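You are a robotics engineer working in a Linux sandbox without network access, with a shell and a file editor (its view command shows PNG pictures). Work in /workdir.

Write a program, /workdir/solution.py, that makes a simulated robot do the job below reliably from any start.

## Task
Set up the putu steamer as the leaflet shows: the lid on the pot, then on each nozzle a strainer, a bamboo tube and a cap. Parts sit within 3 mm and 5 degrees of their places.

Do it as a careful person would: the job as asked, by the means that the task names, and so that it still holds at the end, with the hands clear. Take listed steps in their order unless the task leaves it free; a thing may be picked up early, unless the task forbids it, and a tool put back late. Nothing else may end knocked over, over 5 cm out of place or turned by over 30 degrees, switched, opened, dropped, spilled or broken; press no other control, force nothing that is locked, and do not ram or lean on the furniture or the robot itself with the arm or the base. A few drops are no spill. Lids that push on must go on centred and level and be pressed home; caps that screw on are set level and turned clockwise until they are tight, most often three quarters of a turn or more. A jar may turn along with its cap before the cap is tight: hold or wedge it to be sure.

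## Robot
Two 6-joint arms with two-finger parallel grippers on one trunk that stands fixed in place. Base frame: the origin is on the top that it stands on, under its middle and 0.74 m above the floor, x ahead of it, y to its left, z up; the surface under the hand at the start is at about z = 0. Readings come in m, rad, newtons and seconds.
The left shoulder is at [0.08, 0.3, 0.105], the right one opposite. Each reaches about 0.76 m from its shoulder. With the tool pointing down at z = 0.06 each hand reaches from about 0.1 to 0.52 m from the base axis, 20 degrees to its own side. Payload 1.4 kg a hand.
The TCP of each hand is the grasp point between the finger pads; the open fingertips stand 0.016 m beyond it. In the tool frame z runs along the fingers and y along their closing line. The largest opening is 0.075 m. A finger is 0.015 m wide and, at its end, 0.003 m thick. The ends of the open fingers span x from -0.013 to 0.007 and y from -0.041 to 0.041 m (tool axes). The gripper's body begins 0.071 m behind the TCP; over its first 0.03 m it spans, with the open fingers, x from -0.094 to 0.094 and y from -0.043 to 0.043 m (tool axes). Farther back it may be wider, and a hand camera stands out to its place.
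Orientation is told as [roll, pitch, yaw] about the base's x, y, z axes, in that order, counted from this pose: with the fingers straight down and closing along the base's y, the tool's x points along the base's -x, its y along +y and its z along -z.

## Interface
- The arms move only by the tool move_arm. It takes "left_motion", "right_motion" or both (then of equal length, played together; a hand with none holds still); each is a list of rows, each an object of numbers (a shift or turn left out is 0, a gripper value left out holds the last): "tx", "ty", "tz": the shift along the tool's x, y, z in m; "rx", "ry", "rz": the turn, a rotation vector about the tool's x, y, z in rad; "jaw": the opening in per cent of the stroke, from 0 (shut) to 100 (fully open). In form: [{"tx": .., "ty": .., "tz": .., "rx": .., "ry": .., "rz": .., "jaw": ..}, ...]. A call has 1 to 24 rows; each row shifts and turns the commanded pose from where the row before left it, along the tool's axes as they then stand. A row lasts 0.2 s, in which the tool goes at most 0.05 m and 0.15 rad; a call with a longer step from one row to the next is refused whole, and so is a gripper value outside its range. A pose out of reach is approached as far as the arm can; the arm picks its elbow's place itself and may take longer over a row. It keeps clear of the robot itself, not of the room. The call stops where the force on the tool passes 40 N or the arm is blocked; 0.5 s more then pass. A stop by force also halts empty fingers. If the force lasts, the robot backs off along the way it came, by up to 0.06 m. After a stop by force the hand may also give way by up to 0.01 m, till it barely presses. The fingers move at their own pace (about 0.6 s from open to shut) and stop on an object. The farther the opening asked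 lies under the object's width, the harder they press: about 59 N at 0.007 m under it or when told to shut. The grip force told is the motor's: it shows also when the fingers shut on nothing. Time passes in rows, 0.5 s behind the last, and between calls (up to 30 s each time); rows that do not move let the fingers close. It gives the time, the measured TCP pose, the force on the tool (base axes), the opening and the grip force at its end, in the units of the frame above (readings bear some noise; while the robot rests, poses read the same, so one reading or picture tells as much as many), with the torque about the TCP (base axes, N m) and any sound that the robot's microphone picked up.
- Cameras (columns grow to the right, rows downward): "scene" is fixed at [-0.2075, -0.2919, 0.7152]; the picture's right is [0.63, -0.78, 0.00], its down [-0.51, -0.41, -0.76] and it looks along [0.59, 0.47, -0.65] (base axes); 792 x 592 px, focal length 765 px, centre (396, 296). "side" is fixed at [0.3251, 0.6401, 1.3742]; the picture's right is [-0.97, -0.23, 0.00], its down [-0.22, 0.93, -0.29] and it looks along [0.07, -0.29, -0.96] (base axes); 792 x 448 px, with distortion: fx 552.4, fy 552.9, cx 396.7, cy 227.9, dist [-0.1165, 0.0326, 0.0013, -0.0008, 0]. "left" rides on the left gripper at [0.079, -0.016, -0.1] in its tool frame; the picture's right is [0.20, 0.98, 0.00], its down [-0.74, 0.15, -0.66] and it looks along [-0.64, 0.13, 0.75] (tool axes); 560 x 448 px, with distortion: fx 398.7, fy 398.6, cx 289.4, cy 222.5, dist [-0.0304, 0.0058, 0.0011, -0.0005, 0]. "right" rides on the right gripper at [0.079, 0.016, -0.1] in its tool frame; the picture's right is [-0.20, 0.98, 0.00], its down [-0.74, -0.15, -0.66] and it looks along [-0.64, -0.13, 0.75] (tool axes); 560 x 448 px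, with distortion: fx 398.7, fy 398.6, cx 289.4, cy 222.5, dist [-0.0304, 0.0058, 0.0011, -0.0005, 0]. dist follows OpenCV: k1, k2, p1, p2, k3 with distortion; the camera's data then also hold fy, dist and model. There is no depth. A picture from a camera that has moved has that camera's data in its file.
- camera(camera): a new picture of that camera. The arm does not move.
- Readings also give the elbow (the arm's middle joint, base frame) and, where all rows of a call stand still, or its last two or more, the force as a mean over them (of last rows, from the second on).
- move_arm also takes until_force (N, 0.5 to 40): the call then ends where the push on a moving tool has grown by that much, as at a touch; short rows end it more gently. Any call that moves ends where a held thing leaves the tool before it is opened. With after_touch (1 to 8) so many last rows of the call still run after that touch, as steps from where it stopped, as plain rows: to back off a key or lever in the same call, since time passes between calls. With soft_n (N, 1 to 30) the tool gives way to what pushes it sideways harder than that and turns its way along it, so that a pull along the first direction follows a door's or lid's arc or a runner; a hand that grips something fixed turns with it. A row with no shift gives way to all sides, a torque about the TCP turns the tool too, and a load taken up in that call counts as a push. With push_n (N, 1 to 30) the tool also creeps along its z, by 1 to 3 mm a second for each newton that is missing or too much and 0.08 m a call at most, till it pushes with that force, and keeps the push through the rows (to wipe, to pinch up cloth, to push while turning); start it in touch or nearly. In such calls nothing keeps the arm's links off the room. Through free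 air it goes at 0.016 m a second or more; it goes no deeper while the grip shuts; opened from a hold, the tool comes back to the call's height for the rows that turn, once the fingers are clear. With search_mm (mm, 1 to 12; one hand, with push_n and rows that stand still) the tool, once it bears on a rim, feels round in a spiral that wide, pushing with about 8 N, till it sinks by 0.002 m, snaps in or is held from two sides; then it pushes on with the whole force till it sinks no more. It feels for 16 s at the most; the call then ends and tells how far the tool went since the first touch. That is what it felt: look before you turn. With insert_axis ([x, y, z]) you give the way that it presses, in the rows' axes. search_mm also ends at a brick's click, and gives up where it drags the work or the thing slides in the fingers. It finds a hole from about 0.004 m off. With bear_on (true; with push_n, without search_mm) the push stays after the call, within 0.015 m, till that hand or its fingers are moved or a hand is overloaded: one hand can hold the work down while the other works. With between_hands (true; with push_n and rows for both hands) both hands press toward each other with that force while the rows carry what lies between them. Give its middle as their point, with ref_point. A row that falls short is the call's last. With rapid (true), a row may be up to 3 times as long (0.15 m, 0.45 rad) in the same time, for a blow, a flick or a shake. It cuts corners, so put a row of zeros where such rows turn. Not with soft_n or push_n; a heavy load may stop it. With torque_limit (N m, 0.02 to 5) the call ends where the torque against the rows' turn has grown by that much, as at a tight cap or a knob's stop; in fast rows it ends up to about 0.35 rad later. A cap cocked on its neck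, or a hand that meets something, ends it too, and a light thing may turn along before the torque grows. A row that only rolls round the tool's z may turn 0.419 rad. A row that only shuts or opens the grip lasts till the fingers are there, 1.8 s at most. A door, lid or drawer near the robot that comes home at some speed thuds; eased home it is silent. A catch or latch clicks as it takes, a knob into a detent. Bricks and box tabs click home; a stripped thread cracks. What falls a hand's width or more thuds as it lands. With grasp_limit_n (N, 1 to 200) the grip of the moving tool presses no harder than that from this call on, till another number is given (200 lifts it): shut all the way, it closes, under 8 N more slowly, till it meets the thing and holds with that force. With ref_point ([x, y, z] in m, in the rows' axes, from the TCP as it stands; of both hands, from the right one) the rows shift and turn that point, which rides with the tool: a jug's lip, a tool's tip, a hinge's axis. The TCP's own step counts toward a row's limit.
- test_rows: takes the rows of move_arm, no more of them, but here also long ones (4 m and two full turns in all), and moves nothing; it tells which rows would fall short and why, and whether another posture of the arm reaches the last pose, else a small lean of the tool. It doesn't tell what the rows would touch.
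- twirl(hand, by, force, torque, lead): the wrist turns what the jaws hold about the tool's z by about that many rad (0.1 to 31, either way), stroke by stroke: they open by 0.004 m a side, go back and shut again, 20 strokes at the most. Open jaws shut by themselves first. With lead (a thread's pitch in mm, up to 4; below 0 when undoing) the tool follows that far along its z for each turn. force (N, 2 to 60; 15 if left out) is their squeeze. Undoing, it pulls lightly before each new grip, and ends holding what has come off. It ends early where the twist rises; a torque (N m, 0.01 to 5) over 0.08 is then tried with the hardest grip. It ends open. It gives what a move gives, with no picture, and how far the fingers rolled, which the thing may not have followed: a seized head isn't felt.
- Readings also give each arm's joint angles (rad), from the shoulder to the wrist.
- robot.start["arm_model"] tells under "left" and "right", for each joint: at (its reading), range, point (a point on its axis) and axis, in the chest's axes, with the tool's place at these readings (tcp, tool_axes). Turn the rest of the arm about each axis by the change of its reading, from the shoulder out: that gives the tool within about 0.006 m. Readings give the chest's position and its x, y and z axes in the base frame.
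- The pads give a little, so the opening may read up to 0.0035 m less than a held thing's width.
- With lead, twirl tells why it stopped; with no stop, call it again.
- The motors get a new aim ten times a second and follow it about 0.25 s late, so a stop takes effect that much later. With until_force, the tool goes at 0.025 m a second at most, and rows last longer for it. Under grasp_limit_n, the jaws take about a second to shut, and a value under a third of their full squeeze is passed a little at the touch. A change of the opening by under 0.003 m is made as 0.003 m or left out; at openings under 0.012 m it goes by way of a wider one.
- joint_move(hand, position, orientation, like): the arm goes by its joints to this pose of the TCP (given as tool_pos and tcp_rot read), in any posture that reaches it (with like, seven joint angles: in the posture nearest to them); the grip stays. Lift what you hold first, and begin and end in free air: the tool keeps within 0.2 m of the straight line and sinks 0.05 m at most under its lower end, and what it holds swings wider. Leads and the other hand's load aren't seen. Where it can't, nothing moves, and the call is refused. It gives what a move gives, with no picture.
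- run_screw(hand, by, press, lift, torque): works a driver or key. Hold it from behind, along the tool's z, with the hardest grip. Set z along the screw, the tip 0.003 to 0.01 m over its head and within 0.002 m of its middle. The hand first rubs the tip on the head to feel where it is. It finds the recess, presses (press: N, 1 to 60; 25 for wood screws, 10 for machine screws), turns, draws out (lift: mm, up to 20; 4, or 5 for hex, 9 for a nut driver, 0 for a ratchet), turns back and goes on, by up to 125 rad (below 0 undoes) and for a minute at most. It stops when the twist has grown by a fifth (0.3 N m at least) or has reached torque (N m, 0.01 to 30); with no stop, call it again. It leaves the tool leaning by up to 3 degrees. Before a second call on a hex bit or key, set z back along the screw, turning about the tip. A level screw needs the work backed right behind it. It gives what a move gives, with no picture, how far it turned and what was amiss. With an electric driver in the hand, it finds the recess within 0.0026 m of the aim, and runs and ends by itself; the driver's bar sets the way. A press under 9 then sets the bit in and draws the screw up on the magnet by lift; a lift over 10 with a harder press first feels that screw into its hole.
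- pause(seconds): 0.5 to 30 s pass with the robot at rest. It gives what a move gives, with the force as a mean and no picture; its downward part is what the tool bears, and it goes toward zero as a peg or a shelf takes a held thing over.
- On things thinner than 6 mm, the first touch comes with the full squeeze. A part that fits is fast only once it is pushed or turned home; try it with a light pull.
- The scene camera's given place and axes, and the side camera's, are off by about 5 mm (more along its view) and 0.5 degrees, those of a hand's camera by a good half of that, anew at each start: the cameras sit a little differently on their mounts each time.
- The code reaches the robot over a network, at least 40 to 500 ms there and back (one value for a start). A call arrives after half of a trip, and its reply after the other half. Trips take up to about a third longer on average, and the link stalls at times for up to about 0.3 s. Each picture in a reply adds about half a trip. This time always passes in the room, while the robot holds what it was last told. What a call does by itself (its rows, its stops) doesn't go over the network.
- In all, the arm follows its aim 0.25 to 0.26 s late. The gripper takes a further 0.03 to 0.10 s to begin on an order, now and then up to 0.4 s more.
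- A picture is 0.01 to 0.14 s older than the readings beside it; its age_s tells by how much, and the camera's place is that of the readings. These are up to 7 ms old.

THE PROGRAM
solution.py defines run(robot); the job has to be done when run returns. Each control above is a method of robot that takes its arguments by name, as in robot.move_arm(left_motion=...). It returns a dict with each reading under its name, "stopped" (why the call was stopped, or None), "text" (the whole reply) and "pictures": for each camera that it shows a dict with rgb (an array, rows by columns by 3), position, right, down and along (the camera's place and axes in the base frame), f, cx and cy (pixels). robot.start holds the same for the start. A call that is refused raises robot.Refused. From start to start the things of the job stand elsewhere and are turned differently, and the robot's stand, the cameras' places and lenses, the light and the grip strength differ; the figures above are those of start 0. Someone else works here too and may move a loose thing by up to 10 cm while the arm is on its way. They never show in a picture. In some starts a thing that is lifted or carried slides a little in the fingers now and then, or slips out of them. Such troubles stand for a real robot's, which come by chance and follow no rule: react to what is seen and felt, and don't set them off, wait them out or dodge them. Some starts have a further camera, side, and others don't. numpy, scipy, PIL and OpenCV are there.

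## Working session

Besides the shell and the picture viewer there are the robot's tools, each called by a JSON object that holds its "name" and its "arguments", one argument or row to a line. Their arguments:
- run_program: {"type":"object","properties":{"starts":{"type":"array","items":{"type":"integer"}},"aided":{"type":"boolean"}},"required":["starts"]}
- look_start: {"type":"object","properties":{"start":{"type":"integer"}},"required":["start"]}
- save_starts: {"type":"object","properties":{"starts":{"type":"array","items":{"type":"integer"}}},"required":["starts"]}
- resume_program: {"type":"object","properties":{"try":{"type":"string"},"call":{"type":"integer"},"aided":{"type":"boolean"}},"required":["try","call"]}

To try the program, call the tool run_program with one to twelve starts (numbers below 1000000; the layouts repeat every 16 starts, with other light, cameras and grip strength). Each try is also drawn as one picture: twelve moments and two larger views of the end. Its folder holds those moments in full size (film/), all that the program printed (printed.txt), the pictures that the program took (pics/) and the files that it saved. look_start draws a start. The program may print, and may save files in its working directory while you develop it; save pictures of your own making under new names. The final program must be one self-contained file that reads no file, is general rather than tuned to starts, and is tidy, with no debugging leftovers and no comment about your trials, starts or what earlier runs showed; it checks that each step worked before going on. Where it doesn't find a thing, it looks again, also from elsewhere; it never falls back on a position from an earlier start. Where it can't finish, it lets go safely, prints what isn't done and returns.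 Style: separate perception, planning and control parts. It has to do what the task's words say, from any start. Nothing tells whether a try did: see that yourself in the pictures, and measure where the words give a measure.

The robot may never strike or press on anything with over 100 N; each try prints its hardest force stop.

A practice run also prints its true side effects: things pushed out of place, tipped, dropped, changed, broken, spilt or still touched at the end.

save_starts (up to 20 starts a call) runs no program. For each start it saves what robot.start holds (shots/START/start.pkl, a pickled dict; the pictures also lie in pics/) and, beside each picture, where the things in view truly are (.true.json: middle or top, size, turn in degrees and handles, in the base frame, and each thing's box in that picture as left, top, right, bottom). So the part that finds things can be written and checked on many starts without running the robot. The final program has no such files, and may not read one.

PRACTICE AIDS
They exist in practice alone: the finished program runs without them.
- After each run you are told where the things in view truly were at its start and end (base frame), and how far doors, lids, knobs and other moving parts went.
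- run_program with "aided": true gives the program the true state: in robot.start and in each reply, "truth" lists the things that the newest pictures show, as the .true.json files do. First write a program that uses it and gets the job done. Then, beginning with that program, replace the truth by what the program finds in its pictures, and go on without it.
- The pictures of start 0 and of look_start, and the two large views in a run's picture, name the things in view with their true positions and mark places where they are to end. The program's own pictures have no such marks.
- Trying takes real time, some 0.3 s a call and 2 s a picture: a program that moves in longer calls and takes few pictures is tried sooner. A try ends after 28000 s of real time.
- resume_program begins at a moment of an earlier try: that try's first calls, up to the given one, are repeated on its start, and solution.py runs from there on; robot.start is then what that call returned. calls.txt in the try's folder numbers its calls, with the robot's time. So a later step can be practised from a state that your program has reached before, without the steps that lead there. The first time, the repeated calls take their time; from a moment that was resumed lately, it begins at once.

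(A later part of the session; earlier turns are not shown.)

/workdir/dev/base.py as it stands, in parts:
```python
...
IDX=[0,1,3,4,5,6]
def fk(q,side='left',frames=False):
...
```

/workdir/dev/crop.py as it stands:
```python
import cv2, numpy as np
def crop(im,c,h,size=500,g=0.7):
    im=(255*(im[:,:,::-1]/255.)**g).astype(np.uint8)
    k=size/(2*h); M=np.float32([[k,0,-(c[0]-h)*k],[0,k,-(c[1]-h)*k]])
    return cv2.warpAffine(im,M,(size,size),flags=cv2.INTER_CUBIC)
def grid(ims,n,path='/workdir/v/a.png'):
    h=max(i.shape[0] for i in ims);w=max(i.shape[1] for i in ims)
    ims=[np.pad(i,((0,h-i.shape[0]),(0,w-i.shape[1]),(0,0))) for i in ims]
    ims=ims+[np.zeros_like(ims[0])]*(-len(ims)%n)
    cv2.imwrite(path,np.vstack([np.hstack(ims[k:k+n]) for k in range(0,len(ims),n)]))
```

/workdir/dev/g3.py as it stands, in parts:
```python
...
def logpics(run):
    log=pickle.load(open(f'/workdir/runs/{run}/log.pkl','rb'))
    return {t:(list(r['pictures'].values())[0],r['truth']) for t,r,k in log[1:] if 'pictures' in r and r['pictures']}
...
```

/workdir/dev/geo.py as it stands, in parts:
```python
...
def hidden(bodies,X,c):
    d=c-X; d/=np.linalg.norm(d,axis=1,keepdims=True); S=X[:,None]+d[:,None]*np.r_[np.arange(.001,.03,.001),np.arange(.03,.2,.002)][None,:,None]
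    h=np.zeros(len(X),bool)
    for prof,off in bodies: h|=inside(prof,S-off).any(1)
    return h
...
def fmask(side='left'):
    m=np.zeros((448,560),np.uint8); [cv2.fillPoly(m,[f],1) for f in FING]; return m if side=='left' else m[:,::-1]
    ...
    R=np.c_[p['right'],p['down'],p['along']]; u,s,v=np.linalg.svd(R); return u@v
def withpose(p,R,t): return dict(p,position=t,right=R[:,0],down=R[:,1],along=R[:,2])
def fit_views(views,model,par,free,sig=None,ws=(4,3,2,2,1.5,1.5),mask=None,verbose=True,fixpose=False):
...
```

View /workdir/v/a.png

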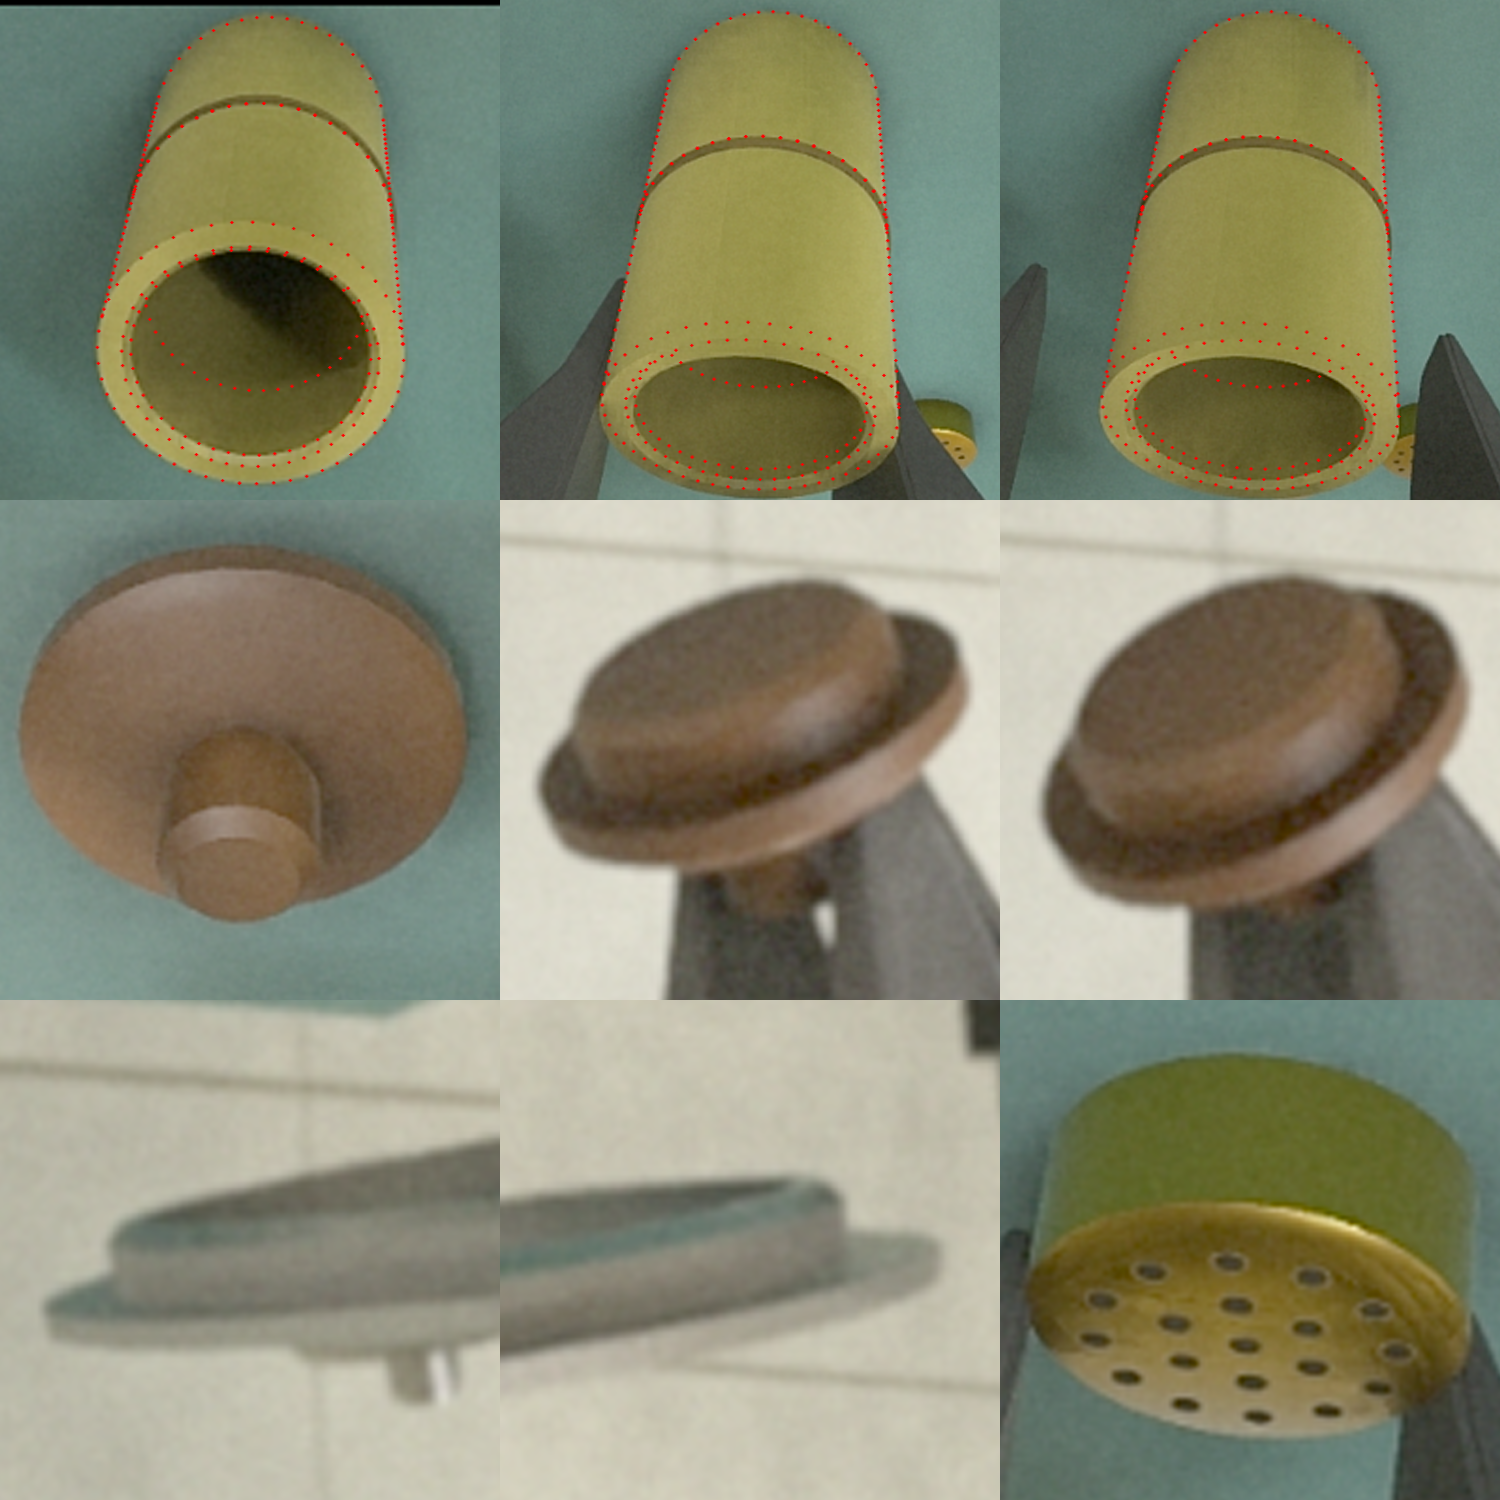

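```bash
mkdir -p /workdir/dev/src; cd /workdir/dev/src; cat > a_head.py <<'E'
"""Sets up a putu steamer: the lid on the pot, then a strainer, a tube and a cap on each nozzle.

Parts of this file: geometry, models of the parts and the arm, perception, planning, control, the job.
Lengths are in metres, angles in radians; a pose is a 4 x 4 matrix.
"""
import itertools

import cv2
import numpy as np
from scipy.spatial import ConvexHull
from scipy.spatial.transform import Rotation

MM = 0.001
DEG = np.pi / 180


# ======================================================================================================
# Geometry
# ======================================================================================================

def skew(v):
    """Cross-product matrices of one or many vectors."""
    v = np.asarray(v, float)
    m = np.zeros(v.shape + (3,))
    m[..., 2, 1], m[..., 0, 2], m[..., 1, 0] = v[..., 0], v[..., 1], v[..., 2]
    return m - np.swapaxes(m, -1, -2)


def turn(vector):
    """Rotation matrices of one or many rotation vectors."""
    k = skew(vector)
    angle = np.linalg.norm(vector, axis=-1)[..., None, None] + 1e-12
    return np.eye(3) + np.sin(angle) / angle * k + (1 - np.cos(angle)) / angle ** 2 * (k @ k)


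def turn_about(axis, angle):
    """Rotation matrices about a coordinate axis (0, 1 or 2) for one or many angles."""
    return turn(np.asarray(angle, float)[..., None] * np.eye(3)[axis])


def pose(position=(0, 0, 0), rotation=np.eye(3)):
    position, rotation = np.asarray(position, float), np.asarray(rotation, float)
    result = np.zeros(np.broadcast_shapes(position.shape[:-1], rotation.shape[:-2]) + (4, 4))
    result[..., :3, :3], result[..., :3, 3], result[..., 3, 3] = rotation, position, 1
    return result


def inverse(frame):
    return np.linalg.inv(frame)


def carry(frame, points):
    """Points given in a frame, in the frame's parent."""
    return np.asarray(points, float) @ frame[:3, :3].T + frame[:3, 3]


def nudge(step):
    """The pose of a step [turn, shift]."""
    return pose(step[3:], turn(step[:3]))


def step_between(first, second):
    """The step [turn, shift] that leads from one pose to another, in the axes of the first."""
    change = inverse(first) @ second
    return np.r_[Rotation.from_matrix(change[:3, :3]).as_rotvec(), change[:3, 3]]


def shifted(frame, offset):
    """A pose moved along its parent's axes."""
    return pose(offset) @ frame


def raised(frame, height):
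    return shifted(frame, np.asarray(height, float)[..., None] * [0, 0, 1])


def standing(position, yaw=0.0):
    return pose(position, turn_about(2, yaw))


def yaw_of(frame):
    return np.arctan2(frame[1, 0] - frame[0, 1], frame[0, 0] + frame[1, 1])


def unit(vector):
    return vector / (np.linalg.norm(vector, axis=-1, keepdims=True) + 1e-12)


def angle_between(first, second):
    return np.arccos(np.clip(unit(first) @ unit(second), -1, 1))


def aligning(first, second):
    """The shortest rotation that takes one direction to another."""
    return turn(unit(np.cross(first, second)) * angle_between(first, second))


def wrapped(angle, period=2 * np.pi):
    return (angle + period / 2) % period - period / 2


def circle(radius, count, start=0.0):
    angles = start + np.arange(count) * 2 * np.pi / count
    return np.c_[radius * np.cos(angles), radius * np.sin(angles), np.zeros(count)]


def flat_distance(first, second):
    return float(np.hypot(first[0] - second[0], first[1] - second[1]))
E
cat > b_parts.py <<'E'


# ======================================================================================================
# Models of the parts
# ======================================================================================================

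class Shape:
    """A part made of round bodies with upright axes; its origin is the middle of its foot.

    bodies: (x, y, profile) with the profile's (radius, height) from the bottom up, in mm;
    rings: (x, y, radius, height) of the circles that show as edges, in mm;
    spots: the middles of small dark holes, in mm, which repeat after a turn by `period`.
    """

    def __init__(self, bodies, rings, spots=(), period=None):
        self.cones = MM * np.array([(x, y, *low, *high) for x, y, profile in bodies
                                    for low, high in zip(profile, profile[1:]) if high[1] > low[1]], float)
        self.rings = MM * np.array(rings, float)
        self.spots = MM * np.array(spots, float).reshape(-1, 3)
        self.period = period
        self.radius = self.cones[:, [2, 4]].max()
        self.height = self.cones[:, 5].max()
        self.middle = np.array([0, 0, self.height / 2])

    def outline(self, eye, spacing):
        """Points and tangents of the edges that an eye at this place (in the part's frame) sees."""
        points, tangents = [], []
        for x, y, radius, height in self.rings:
            around = circle(1.0, 2 * int(np.clip(np.pi * radius / spacing, 5, 70)))
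            points.append([x, y, height] + radius * around)
            tangents.append(np.cross([0, 0, 1], around))
        for x, y, low_radius, low, high_radius, high in self.cones:
            slope = (high_radius - low_radius) / (high - low)
            reach = (low_radius + slope * (eye[2] - low)) / max(np.hypot(eye[0] - x, eye[1] - y), 1e-6)
            count = min(int((high - low) / spacing), 20)
            if abs(reach) >= 1 or count == 0:
                continue
            for side in (1, -1):
                out = circle(1.0, 1, np.arctan2(eye[1] - y, eye[0] - x) + side * np.arccos(reach))[0]
                along = slope * out + [0, 0, 1]
                rise = (np.arange(count) + 0.5) / count * (high - low)
                points.append([x, y, low] + low_radius * out + rise[:, None] * along)
                tangents.append(np.tile(unit(along), (count, 1)))
        points, tangents = np.vstack(points), np.vstack(tangents)
        seen = ~self.hides(points, eye)
        return points[seen], tangents[seen]

    def hides(self, points, eye, margin=-0.2 * MM):
        """Which points lie behind the part, grown by a margin, for an eye at this place."""
        x, y, low_radius, low, high_radius, high = self.cones.T
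        ray = eye - points
        rise = np.where(np.abs(ray[:, 2:]) < 1e-9, 1e-9, ray[:, 2:])
        ends = (low - margin - points[:, 2:]) / rise, (high + margin - points[:, 2:]) / rise
        first, last = np.clip(np.minimum(*ends), 0, 1), np.clip(np.maximum(*ends), 0, 1)
        slope = (high_radius - low_radius) / (high - low)
        radius, growth = low_radius + margin + slope * (points[:, 2:] - low), slope * rise
        dx, dy = points[:, :1] - x, points[:, 1:2] - y
        a = ray[:, :1] ** 2 + ray[:, 1:2] ** 2 - growth ** 2
        b = dx * ray[:, :1] + dy * ray[:, 1:2] - radius * growth
        c = dx ** 2 + dy ** 2 - radius ** 2
        nearest = np.clip(-b / np.maximum(a, 1e-12), first, last)
        inside = np.minimum.reduce([(a * s + 2 * b) * s + c for s in (first, nearest, last)]) < 0
        return (inside & (last > first)).any(axis=1)


NOZZLES = circle(62.0, 3)[:, :2]
LID = Shape(
    bodies=[(0, 0, [(97, 0), (97, 8), (104, 8), (104, 11)]),
            (0, 0, [(7.9, 11), (11.9, 19.5), (11.9, 34), (9, 37)])]
    + [(x, y, [(17.4, 11), (17.4, 21), (15.4, 23), (4.9, 23), (4.9, 29), (3, 31.2)]) for x, y in NOZZLES],
    rings=[(0, 0, 104, 11), (0, 0, 104, 8), (0, 0, 7.9, 11), (0, 0, 9, 37)]
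    + [(x, y, *ring) for x, y in NOZZLES for ring in ((17.4, 21), (15.4, 23), (2.3, 31.25))],
    period=120 * DEG)
POT = Shape(bodies=[(0, 0, [(100, 0), (100, 75)])], rings=[(0, 0, 100, 75), (0, 0, 98, 75)])
STRAINER = Shape(bodies=[(0, 0, [(16, 0), (16, 11.5), (14.5, 13)])],
                 rings=[(0, 0, 16, 0), (0, 0, 16, 11.5)],
                 spots=np.vstack([circle(0, 1), circle(5.5, 6), circle(11, 12)]) + [0, 0, 13.1], period=60 * DEG)
TUBE = Shape(bodies=[(0, 0, [(23, 0), (23, 80)])],
             rings=[(0, 0, 23, 0), (0, 0, 23.1, 39.5), (0, 0, 23.1, 41.5), (0, 0, 23, 80), (0, 0, 19.3, 80)])
CAP = Shape(bodies=[(0, 0, [(17.5, 0), (17.5, 8), (23.5, 8), (23.5, 12), (7, 16.5), (8, 20), (8, 28), (6, 30)])],
            rings=[(0, 0, 23.5, 8), (0, 0, 23.5, 12), (0, 0, 8, 28), (0, 0, 6, 30)])
E
cat > d_track.py <<'E'


# ======================================================================================================
# Perception: pictures, and fitting a model to one
# ======================================================================================================

class Picture:
    """One camera picture, with the camera's lens and its pose as reported."""

    def __init__(self, data):
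        self.rgb = np.asarray(data["rgb"], np.float32)
        self.height, self.width = self.rgb.shape[:2]
        axes = np.c_[data["right"], data["down"], data["along"]]
        self.reported = pose(data["position"], Rotation.from_matrix(axes).as_matrix())
        self.focal = np.array([data["f"], data.get("fy") or data["f"]], float)
        self.centre = np.array([data["cx"], data["cy"]], float)
        self.distortion = np.zeros(5) if data.get("dist") is None else np.asarray(data["dist"], float)
        self.smooth = cv2.GaussianBlur(self.rgb, (0, 0), 0.8)
        self.slopes = colour_slopes(self.smooth)
        self.grain = max(float(np.percentile(np.sqrt(self.slopes[..., 2]), 35)), 0.4)
        self.directions = edge_directions(self.slopes, 5 * self.grain)

    def project(self, points):
        """Pixels of points in the camera's frame; points that are far out of view get negative ones."""
        depth = np.maximum(points[..., 2], 1e-3)
        x, y = points[..., 0] / depth, points[..., 1] / depth
        k1, k2, p1, p2, k3 = self.distortion
        r2 = np.minimum(x * x + y * y, 2.0)
        gain = 1 + r2 * (k1 + r2 * (k2 + r2 * k3))
        bent = np.stack([x * gain + 2 * p1 * x * y + p2 * (r2 + 2 * x * x),
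                         y * gain + 2 * p2 * x * y + p1 * (r2 + 2 * y * y)], axis=-1)
        return np.where(r2[..., None] < 2.0, bent * self.focal + self.centre, -1000.0)

    def contains(self, pixels, border=2):
        return ((pixels >= border) & (pixels < [self.width - 1 - border, self.height - 1 - border])).all(axis=-1)

    def flow(self, frame, points):
        """How the pixels of a part's points change with a step of the part: points by 2 by 6."""
        seen = carry(frame, points)
        pixels = self.project(seen)
        lens = np.stack([self.project(seen + 1e-5 * axis) - pixels for axis in np.eye(3)], axis=-1) / 1e-5
        motion = np.concatenate([-skew(points), np.broadcast_to(np.eye(3), (len(points), 3, 3))], axis=2)
        return pixels, lens @ frame[:3, :3] @ motion


def sample(image, pixels):
    """An image's values at a two-dimensional array of pixels."""
    pixels = np.asarray(pixels, np.float32)
    return cv2.remap(image, pixels[..., 0], pixels[..., 1], cv2.INTER_LINEAR, borderMode=cv2.BORDER_CONSTANT)


def colour_slopes(image):
    """Per pixel, the squared colour gradient: its two double-angle parts and its size."""
    gx, gy = (cv2.Sobel(image, cv2.CV_32F, *order, scale=1 / 8) for order in ((1, 0), (0, 1)))
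    xx, yy, xy = (gx * gx).sum(axis=2), (gy * gy).sum(axis=2), (gx * gy).sum(axis=2)
    return np.dstack([xx - yy, 2 * xy, xx + yy])


def edge_directions(slopes, level):
    """Double-angle vectors across the edges, of length 1 where an edge is well above the level."""
    return slopes[..., :2] / (slopes[..., 2:] + np.float32(level ** 2))


def doubled(normals):
    return np.stack([normals[..., 0] ** 2 - normals[..., 1] ** 2, 2 * normals[..., 0] * normals[..., 1]], axis=-1)


class Fit:
    """A model's pose in a camera's frame, what the picture tells of it, and how well it bears it out."""

    def __init__(self, frame, information, support, count, spots=0):
        self.frame, self.information = frame, information
        self.support, self.count, self.spots = support, count, spots

    @property
    def merit(self):
        return self.support * self.count / (self.count + 30) + 0.02 * self.spots


class Tracker:
    """Fits a model's outline to the edges in one picture. `hidden` tells which points in the camera's
    frame other things cover."""

    def __init__(self, picture, model, hidden=None):
        self.picture, self.model = picture, model
        self.hidden = hidden or (lambda points: np.zeros(len(points), bool))

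    def outline(self, frame, spacing):
        """The outline's points in view, their pixels, their normals and the motion along those."""
        distance = np.linalg.norm(carry(frame, self.model.middle))
        points, tangents = self.model.outline(inverse(frame)[:3, 3], spacing * distance / self.picture.focal[0])
        pixels, flow = self.picture.flow(frame, points)
        along = unit(np.einsum("nij,nj->ni", flow[:, :, 3:], tangents))
        normals = np.c_[along[:, 1], -along[:, 0]]
        seen = self.picture.contains(pixels) & ~self.hidden(carry(frame, points))
        return pixels[seen], normals[seen], np.einsum("ni,nij->nj", normals, flow)[seen]

    def search(self, guesses, reach, keep=3):
        """The best few of the guesses, each slid across the picture by up to `reach` pixels."""
        reach = int(reach)
        field = cv2.GaussianBlur(self.picture.directions, (0, 0), 1.0)
        field = np.pad(field, ((reach, reach), (reach, reach), (0, 0)))
        size = 2 * reach + 1
        found = []
        for frame in guesses:
            pixels, normals, _ = self.outline(frame, 6)
            if len(pixels) < 10:
                continue
            total = np.zeros((size, size), np.float32)
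            for (u, v), across in zip(np.rint(pixels).astype(int), doubled(normals).astype(np.float32)):
                total += field[v:v + size, u:u + size] @ across
            row, column = np.unravel_index(total.argmax(), total.shape)
            middle = carry(frame, self.model.middle)
            slid = middle + np.r_[(np.array([column, row]) - reach) / self.picture.focal * middle[2], 0]
            found.append((total.max() / (len(pixels) + 15), pose(rotation=aligning(middle, slid)) @ frame))
        return [frame for _, frame in sorted(found, key=lambda entry: -entry[0])[:keep]]

    def edges(self, pixels, normals, width):
        """Along each normal, the offsets and strengths (0 to 1) of the edges that run with the outline."""
        offsets = np.arange(-width, width + 0.1, 0.5)
        slopes = sample(self.picture.slopes, pixels[:, None] + offsets[:, None] * normals[:, None])
        size = np.sqrt(np.maximum(np.einsum("nsk,nk->ns", slopes[..., :2], doubled(normals)), 0))
        before, here, after = size[:, :-2], size[:, 1:-1], size[:, 2:]
        peak = (here >= before) & (here > after)
        places = offsets[1:-1] + 0.25 * (before - after) / np.minimum(before - 2 * here + after, -1e-6)
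        return np.where(peak, places, 0), peak * here ** 3 / (here ** 3 + (3.5 * self.picture.grain) ** 3)

    def refine(self, frame, expected, doubt, spots=None, rounds=((6, 2.0), (4, 1.2), (3, 0.7))):
        """Pulls the outline onto the edges; `doubt` is the spread of a step away from the expected pose."""
        prior = np.diag(1 / np.square(doubt))
        for width, blur in rounds:
            pixels, normals, motion = self.outline(frame, 3)
            if len(pixels) < 12:
                return Fit(frame, np.zeros((6, 6)), 0.0, 0)
            places, strengths = self.edges(pixels, normals, width)
            away = step_between(expected, frame)
            held_matrix, held_pull = prior, -prior @ away
            if spots is not None:
                centres, flow = self.picture.flow(frame, spots[0])
                flow, miss = flow.reshape(-1, 6) / 0.15, (spots[1] - centres).ravel() / 0.15
                held_matrix, held_pull = held_matrix + flow.T @ flow, held_pull + flow.T @ miss
            step = np.zeros(6)
            for spread in blur * np.array([1.4, 1.2, 1, 0.9, 0.8, 0.7]):
                likely = strengths * np.exp(-0.5 * ((places - (motion @ step)[:, None]) / spread) ** 2)
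                share = likely / (likely.sum(axis=1, keepdims=True) + 0.15)
                weight = (strengths * share).sum(axis=1) / (spread + 0.3) ** 2
                target = (share * places).sum(axis=1) / (share.sum(axis=1) + 1e-9)
                matrix = motion.T @ (weight[:, None] * motion) + held_matrix
                step = np.linalg.solve(matrix, motion.T @ (weight * target) + held_pull)
            frame = frame @ nudge(step)
        close = np.abs(places - (motion @ step)[:, None]) < 0.9
        support = float((strengths * close).max(axis=1).mean())
        return Fit(frame, matrix - prior, support, len(pixels), 0 if spots is None else len(spots[0]))

    def match_spots(self, frame):
        """The model turned and slid onto its pattern of dark holes: the pose and the pairs, or None."""
        picture, spots = self.picture, self.model.spots
        middle = carry(frame, spots[0])
        radius = self.model.radius * picture.focal[0] / middle[2]
        centre = picture.project(middle)
        if radius < 20 or not picture.contains(centre):
            return None
        blobs = dark_blobs(picture.rgb[..., 0], centre, 1.3 * radius, 0.035 * radius)
        if len(blobs) < 9:
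            return None
        best = (0, None)
        shifts = blobs[np.linalg.norm(blobs - centre, axis=1) < 0.3 * radius] - centre
        for yaw, shift in itertools.product(np.arange(0, self.model.period, 4 * DEG), shifts):
            turned = frame @ standing([0, 0, 0], yaw)
            pixels = picture.project(carry(turned, spots)) + shift
            gaps = np.linalg.norm(pixels[:, None] - blobs, axis=2)
            score = np.exp(-0.5 * (gaps.min(axis=1) / (0.045 * radius)) ** 2).sum()
            if score > best[0]:
                best = (score, turned, gaps.argmin(axis=1), gaps.min(axis=1) < 0.09 * radius)
        if best[0] < 7:
            return None
        _, frame, partner, good = best
        damping = np.diag(1 / np.square([0.1, 0.1, 1, 0.02, 0.02, 0.02]))
        for limit in (0.06 * radius, 0.035 * radius, 0.7):
            pixels, flow = picture.flow(frame, spots[good])
            flow = flow.reshape(-1, 6)
            miss = (blobs[partner[good]] - pixels).ravel()
            frame = frame @ nudge(np.linalg.solve(flow.T @ flow + 0.1 * damping, flow.T @ miss))
            gaps = np.linalg.norm(picture.project(carry(frame, spots))[:, None] - blobs, axis=2)
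            partner, good = gaps.argmin(axis=1), gaps.min(axis=1) < limit
            if good.sum() < 10:
                return None
        return frame, (spots[good], blobs[partner[good]])

    def fit(self, expected, doubt, reach=12, depths=(1.0,), tilts=(0.0,), yaws=(0.0,)):
        """The best fit near an expected pose, tried at several distances, tilts and turns."""
        middle = carry(expected, self.model.middle)
        guesses = [pose(middle * depth, turn_about(0, tilt)) @ pose(-middle) @ expected @ standing([0, 0, 0], yaw)
                   for depth, tilt, yaw in itertools.product(depths, tilts, yaws)]
        best = Fit(expected, np.zeros((6, 6)), 0.0, 0)
        for frame in self.search(guesses, reach):
            fit = self.refine(frame, expected @ standing([0, 0, 0], step_between(expected, frame)[2]), doubt)
            matched = self.match_spots(fit.frame) if len(self.model.spots) else None
            if matched:
                frame, spots = matched
                about = expected @ standing([0, 0, 0], step_between(expected, frame)[2])
                fit = self.refine(frame, about, doubt, spots, rounds=((3, 1.0), (3, 0.7)))
            if fit.merit > best.merit:
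                best = fit
        return best


def dark_blobs(channel, centre, reach, size):
    """The middles of small dark blobs around a pixel."""
    left, top = np.maximum(np.rint(centre - reach).astype(int), 0)
    patch = np.log(channel[top:int(centre[1] + reach) + 1, left:int(centre[0] + reach) + 1] + 10)
    smooth = cv2.GaussianBlur(patch, (0, 0), max(0.7 * size, 0.7))
    kernel = cv2.getStructuringElement(cv2.MORPH_ELLIPSE, (2 * int(2.5 * size) + 3,) * 2)
    depth = cv2.morphologyEx(smooth, cv2.MORPH_BLACKHAT, kernel)
    peaks = (depth >= cv2.dilate(depth, np.ones((5, 5), np.uint8))) & (depth > 0.07)
    half = int(1.8 * size + 1.5)
    across, down = np.meshgrid(*[np.arange(-half, half + 1)] * 2)
    blobs = []
    for row, column in np.argwhere(peaks[half:-half, half:-half]) + half:
        window = depth[row - half:row + half + 1, column - half:column + half + 1] - 0.45 * depth[row, column]
        labels = cv2.connectedComponents((window > 0).astype(np.uint8), connectivity=4)[1]
        weight = window * (labels == labels[half, half])
        blobs.append([left + column + (weight * across).sum() / weight.sum(),
                      top + row + (weight * down).sum() / weight.sum()])
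    return np.array(blobs).reshape(-1, 2)
E
cd ..; cat > lib.py <<'E'
import glob, pickle, os, sys, time
for f in sorted(glob.glob('/workdir/dev/src/*.py')): exec(compile(open(f).read(),f,'exec'))
from crop import crop, grid
from base import fk, ik, IDX
np.set_printoptions(precision=4,suppress=True,linewidth=170)
def loadlog(run): return pickle.load(open(f'/workdir/runs/{run}/log.pkl','rb'))
def overlay(pic,items,size=400,full=False,text=''):
    U=[pic.project(carry(fr,np.vstack([m.outline(inverse(fr)[:3,3],np.linalg.norm(fr[:3,3])/pic.focal[0]*4)[0],m.spots]))) for m,fr in items]
    U=np.vstack(U) if U else np.zeros((0,2)); U=U[pic.contains(U,0)]
    if full or not len(U): c=np.array([pic.width,pic.height])/2; h=pic.width/2
    else: c=(U.min(0)+U.max(0))/2; h=(U.max(0)-U.min(0)).max()/2+8
    im=crop(pic.rgb,c,h,size)
    for u in (U-c+h)*size/(2*h): cv2.circle(im,tuple(int(round(x*16)) for x in u),14,(0,0,255),-1,cv2.LINE_AA,4)
    cv2.putText(im,text,(3,14),0,.45,(255,255,255),1,cv2.LINE_AA); return im
E
cat > t1.py <<'E'
from lib import *
from geo import fmask
M=fmask(); M=cv2.dilate(M,np.ones((9,9),np.uint8))
out={}
for st in (0,5,12):
    log=loadlog(f'005_start{st}'); D=[]; t0=time.time()
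    lid=[t for t in log[0][1]['truth'] if t['name']=='nozzle lid'][0]; L=standing([*lid['centre'][:2],0],(lid['yaw']+90)*DEG)
    for tag,r,k in log[1:]:
        if 'read' not in k: continue
        pic=Picture(r['pictures']['left'])
        def hid(P):
            u=pic.project(P); return M[np.clip(u[:,1],0,447).astype(int),np.clip(u[:,0],0,559).astype(int)]>0
        tr=Tracker(pic,LID,hid)
        f=tr.fit(inverse(pic.reported)@L,[.1,.1,.1,.05,.05,.05],reach=45,depths=(.94,.97,1,1.03,1.06),tilts=(-.03,0,.03))
        f=tr.refine(f.frame,f.frame,[.1,.1,.1,.05,.05,.05])
        D.append(dict(tag=tag,q=np.array(k['read']['left_joint angles'])[IDX],rep=pic.reported,fit=f.frame,info=f.information,sup=f.support,n=f.count,L=L,force=k['read']['left_wrist_force']))
    print(st,time.time()-t0,[round(d['sup'],2) for d in D]); out[st]=D
    for d in D[22:]:
        true=d['L']@inverse(d['fit']); e=step_between(d['rep'],true); R=d['rep'][:3,:3]
        print(d['tag'],(R@e[:3]/DEG).round(2),(R@e[3:]*1e3).round(1))
pickle.dump(out,open('cal.pkl','wb'))
E
python3 t1.py
```

```text
0 6.719474792480469 [0.66, 0.75, 0.67, 0.67, 0.68, 0.67, 0.74, 0.74, 0.69, 0.77, 0.7, 0.69, 0.67, 0.71, 0.7, 0.69, 0.73, 0.7, 0.73, 0.69, 0.69, 0.69, 0.79, 0.78, 0.79, 0.79, 0.8, 0.8, 0.79, 0.8, 0.8, 0.79, 0.78, 0.78, 0.79]
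base [-1.16  3.68  1.36] [-2.2  1.1  3.9]
back0+1 [-1.1   3.69  1.31] [-2.2  1.   3.9]
back0-1 [-1.16  3.69  1.55] [-2.   2.4  3.9]
back1+1 [-1.11  3.72  1.54] [-2.1  2.2  3.9]
back1-1 [-1.12  3.68  1.45] [-2.   1.7  3.7]
back2+1 [-1.14  3.7   1.41] [-2.2  1.5  4.3]
back2-1 [-1.11  3.7   1.37] [-2.   1.5  4.1]
back3+1 [-1.12  3.7   1.46] [-2.   1.6  3.8]
back3-1 [-1.1   3.69  1.44] [-2.2  1.9  3.7]
back4+1 [-1.09  3.71  1.44] [-2.2  1.7  4. ]
back4-1 [-1.18  3.67  1.45] [-2.1  1.8  3.7]
back5+1 [-1.1   3.71  1.47] [-2.   1.5  4.1]
back5-1 [-1.15  3.71  1.47] [-2.   1.9  3.9]
5 6.012444734573364 [0.64, 0.68, 0.65, 0.55, 0.55, 0.49, 0.75, 0.71, 0.39, 0.67, 0.64, 0.64, 0.58, 0.46, 0.32, 0.43, 0.63, 0.64, 0.52, 0.43, 0.65, 0.72, 0.77, 0.76, 0.76, 0.75, 0.76, 0.76, 0.75, 0.76, 0.75, 0.75, 0.77, 0.76, 0.75]
base [-0.17  1.17  0.06] [-0.2  1.  -1.1]
back0+1 [-0.13  1.13 -0.27] [-0.4 -1.1 -1.1]
back0-1 [-0.13  1.15 -0.  ] [-0.2  0.6 -1.2]
back1+1 [-0.11  1.11 -0.03] [-0.2  0.4 -1. ]
back1-1 [-0.15  1.13 -0.1 ] [-0.2  0.2 -1.1]
back2+1 [-0.16  1.1  -0.03] [-0.3  0.4 -1.3]
back2-1 [-0.15  1.14 -0.16] [-0.6 -0.3 -1.1]
back3+1 [-0.16  1.18 -0.16] [-0.3 -0.3 -0.9]
back3-1 [-0.12  1.14 -0.08] [-0.1 -0.  -1.1]
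back4+1 [-0.08  1.12 -0.09] [-0.3  0.  -1.4]
back4-1 [-0.2   1.13 -0.2 ] [-0.5 -0.4 -1.3]
back5+1 [-0.15  1.15 -0.15] [-0.4 -0.1 -1. ]
back5-1 [-0.11  1.15 -0.14] [-0.3 -0.2 -1.1]
12 7.452808618545532 [0.68, 0.72, 0.62, 0.46, 0.58, 0.43, 0.77, 0.77, 0.27, 0.79, 0.53, 0.73, 0.49, 0.67, 0.46, 0.28, 0.36, 0.49, 0.72, 0.44, 0.35, 0.64, 0.82, 0.82, 0.8, 0.8, 0.81, 0.8, 0.79, 0.8, 0.8, 0.81, 0.79, 0.81, 0.8]
base [-0.85 -0.57  1.23] [1.8 0.4 1. ]
back0+1 [-0.79 -0.54  0.98] [ 2.2 -1.3  1.1]
back0-1 [-0.8  -0.55  1.29] [2.  0.2 1. ]
back1+1 [-0.81 -0.53  1.08] [ 2.2 -0.6  1. ]
back1-1 [-0.81 -0.58  1.11] [ 1.8 -0.1  1.1]
back2+1 [-0.82 -0.56  1.14] [ 2.  -0.   1.1]
back2-1 [-0.85 -0.55  1.13] [2.  0.  1.1]
back3+1 [-0.83 -0.55  1.19] [ 1.7 -0.1  1. ]
back3-1 [-0.81 -0.55  1.1 ] [ 2.  -0.2  1.1]
back4+1 [-0.76 -0.56  1.18] [1.8 0.3 0.9]
back4-1 [-0.85 -0.52  1.12] [ 2.1 -0.6  0.9]
back5+1 [-0.82 -0.57  1.09] [ 1.8 -0.7  1. ]
back5-1 [-0.83 -0.55  1.1 ] [ 2.  -0.5  1. ]
```

```bash
cd /workdir/dev; cat > t2.py <<'E'
from lib import *
from scipy.optimize import least_squares
out=pickle.load(open('cal.pkl','rb'))
def chain(q):
    p,R,fr=fk(q,'left',True); return p,R,fr
def grav(q):
    p,R,fr=chain(q); 
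    # crude masses: upper arm, forearm, wrist, gripper
    pts=[((fr[1][0]+fr[2][0])/2,1.2,1),((fr[2][0]+fr[3][0])/2,.9,2),(fr[3][0],.4,3),(p+R@[-.044,0,-.16],.4,4),(p+R@[-.04,0,-.09],.6,5)]
    return np.array([sum(np.cross(c-fr[j][0],[0,0,-9.81*m])@fr[j][1] for c,m,k in pts if k>=j) for j in range(6)])
for st,D in out.items():
    D=[d for d in D[:23] if d['sup']>.55]
    for name in ('off','off+mount','off+mount+sag','off+mount+gain','off+mount+sag+gain','off+mount+sag+sin','all+base'):
        def f(x):
            r=[]
            for d in D:
                q=d['q']; p,R,_=chain(q); mount=inverse(pose(p,R))@d['rep']
                dq=x[:6].copy()
                if 'sag' in name or 'all' in name: dq+=x[15:21]*grav(q)
                if 'gain' in name or 'all' in name: dq+=x[21:27]*(q-[0,.3,1.4,.9,1.57,0])
                if 'sin' in name: dq+=x[21:27]*np.sin(q)+x[27:33]*np.cos(q)
                p,R,_=chain(q+dq); cam=pose(p,R)@mount@nudge(x[6:12]*('mount' in name or 'all' in name))
                if 'base' in name: cam=pose([.06,.3,0])@nudge(x[27:33])@pose([-.06,-.3,0])@cam
                true=d['L']@standing([x[12],x[13],0],x[14])@inverse(d['fit'])
                e=step_between(inverse(d['fit'])@np.eye(4),inverse(d['L']@standing([x[12],x[13],0],x[14]))@cam)
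                o=step_between(d['fit'],inverse(cam)@d['L']@standing([x[12],x[13],0],x[14])); R=d['L'][:3,:3]
                r+=list(R@o[:3]/DEG*5)+list(R@o[3:]*1e3)
            return np.r_[r,x[:6]/.05,x[6:9]/.005,x[9:12]/.003,x[12:14]/.0004,x[14]/.006,x[15:21]/.02,x[21:33]/.05]
        s=least_squares(f,np.zeros(33)); E=s.fun[:6*len(D)].reshape(-1,6); x=s.x
        print(st,len(D),name,'rms deg',(E[:,:3].std(0)/5).round(2),'mm',E[:,3:].std(0).round(2))
        if name in('off+mount+sag','off+mount+sag+gain'): print('    off',(x[:6]/DEG).round(2),'mount',(x[6:9]/DEG).round(2),(x[9:12]*1e3).round(1),'sag',(x[15:21]/DEG).round(2),'gain',x[21:27].round(3))
print(grav(np.array([0,.5,1.2,.9,1.57,0])))
E
time python3 t2.py
```

```text
0 23 off rms deg [0.14 0.15 0.14] mm [2.56 1.3  1.8 ]
0 23 off+mount rms deg [0.14 0.12 0.15] mm [0.97 1.74 1.53]
0 23 off+mount+sag rms deg [0.13 0.2  0.15] mm [0.82 1.61 0.83]
    off [-0.44  1.24 -2.69  3.14 -0.99  1.32] mount [-0.01  0.16  0.02] [5.1 0.9 2.1] sag [-0.   -0.06  0.41 -0.13 -0.33  0.11] gain [0. 0. 0. 0. 0. 0.]
0 23 off+mount+gain rms deg [0.1  0.24 0.14] mm [0.74 1.47 0.83]
0 23 off+mount+sag+gain rms deg [0.1  0.22 0.14] mm [0.75 1.37 0.71]
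    off [-0.53  0.24 -3.64  2.53 -1.04  1.32] mount [0.03 0.2  0.08] [4.2 1.4 0.5] sag [ 0.    0.11  0.63  0.04 -1.76  0.03] gain [-0.009 -0.019  0.001  0.009 -0.012 -0.007]
0 23 off+mount+sag+sin rms deg [0.11 0.22 0.15] mm [0.72 1.33 0.77]
0 23 all+base rms deg [0.08 0.07 0.14] mm [0.7  0.91 0.41]
5 16 off rms deg [0.51 0.19 0.15] mm [0.97 2.03 1.34]
5 16 off+mount rms deg [0.21 0.16 0.14] mm [0.54 0.9  0.75]
5 16 off+mount+sag rms deg [0.17 0.15 0.13] mm [0.42 0.83 0.68]
    off [ 0.14  0.9  -0.63  0.87  0.23 -0.14] mount [-0.57 -0.34 -0.36] [ 1.9 -0.3  0.4] sag [-0.   -0.03  0.08  0.37 -0.7   0.02] gain [0. 0. 0. 0. 0. 0.]
5 16 off+mount+gain rms deg [0.17 0.17 0.13] mm [0.49 0.8  0.62]
5 16 off+mount+sag+gain rms deg [0.17 0.16 0.13] mm [0.44 0.8  0.61]
    off [ 0.09 -0.22 -0.14  0.67  0.2  -0.1 ] mount [-0.5  -0.3  -0.31] [ 1.5 -0.2 -0.5] sag [-0.    0.15 -0.02  0.39  0.17  0.02] gain [-0.003 -0.02   0.003  0.002  0.007 -0.002]
5 16 off+mount+sag+sin rms deg [0.17 0.15 0.13] mm [0.49 0.75 0.56]
5 16 all+base rms deg [0.09 0.08 0.14] mm [0.36 0.63 0.43]
12 12 off rms deg [0.15 0.09 0.2 ] mm [0.85 1.13 0.83]
12 12 off+mount rms deg [0.11 0.1  0.17] mm [0.44 0.55 0.37]
12 12 off+mount+sag rms deg [0.12 0.06 0.17] mm [0.46 0.51 0.36]
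    off [-0.26 -0.05 -0.2  -0.48 -0.49  0.82] mount [-0.4  -0.14 -0.16] [ 1.3  2.6 -0.8] sag [-0.    0.02  0.09  0.11  0.4  -0.04] gain [0. 0. 0. 0. 0. 0.]
12 12 off+mount+gain rms deg [0.1  0.07 0.16] mm [0.42 0.51 0.41]
12 12 off+mount+sag+gain rms deg [0.1  0.06 0.16] mm [0.38 0.5  0.44]
    off [-0.34 -0.23 -0.6  -0.53 -0.57  0.92] mount [-0.42 -0.07 -0.08] [ 0.7  2.3 -1.1] sag [ 0.    0.07  0.13  0.22  0.11 -0.04] gain [-0.003 -0.002  0.004  0.005 -0.004 -0.   ]
12 12 off+mount+sag+sin rms deg [0.1  0.07 0.13] mm [0.35 0.51 0.34]
12 12 all+base rms deg [0.05 0.06 0.15] mm [0.33 0.43 0.34]
[ 0.      8.7487  5.1479  0.5983  0.0003 -0.    ]
real	0m58.881s
user	0m59.009s
sys	0m0.040s
```

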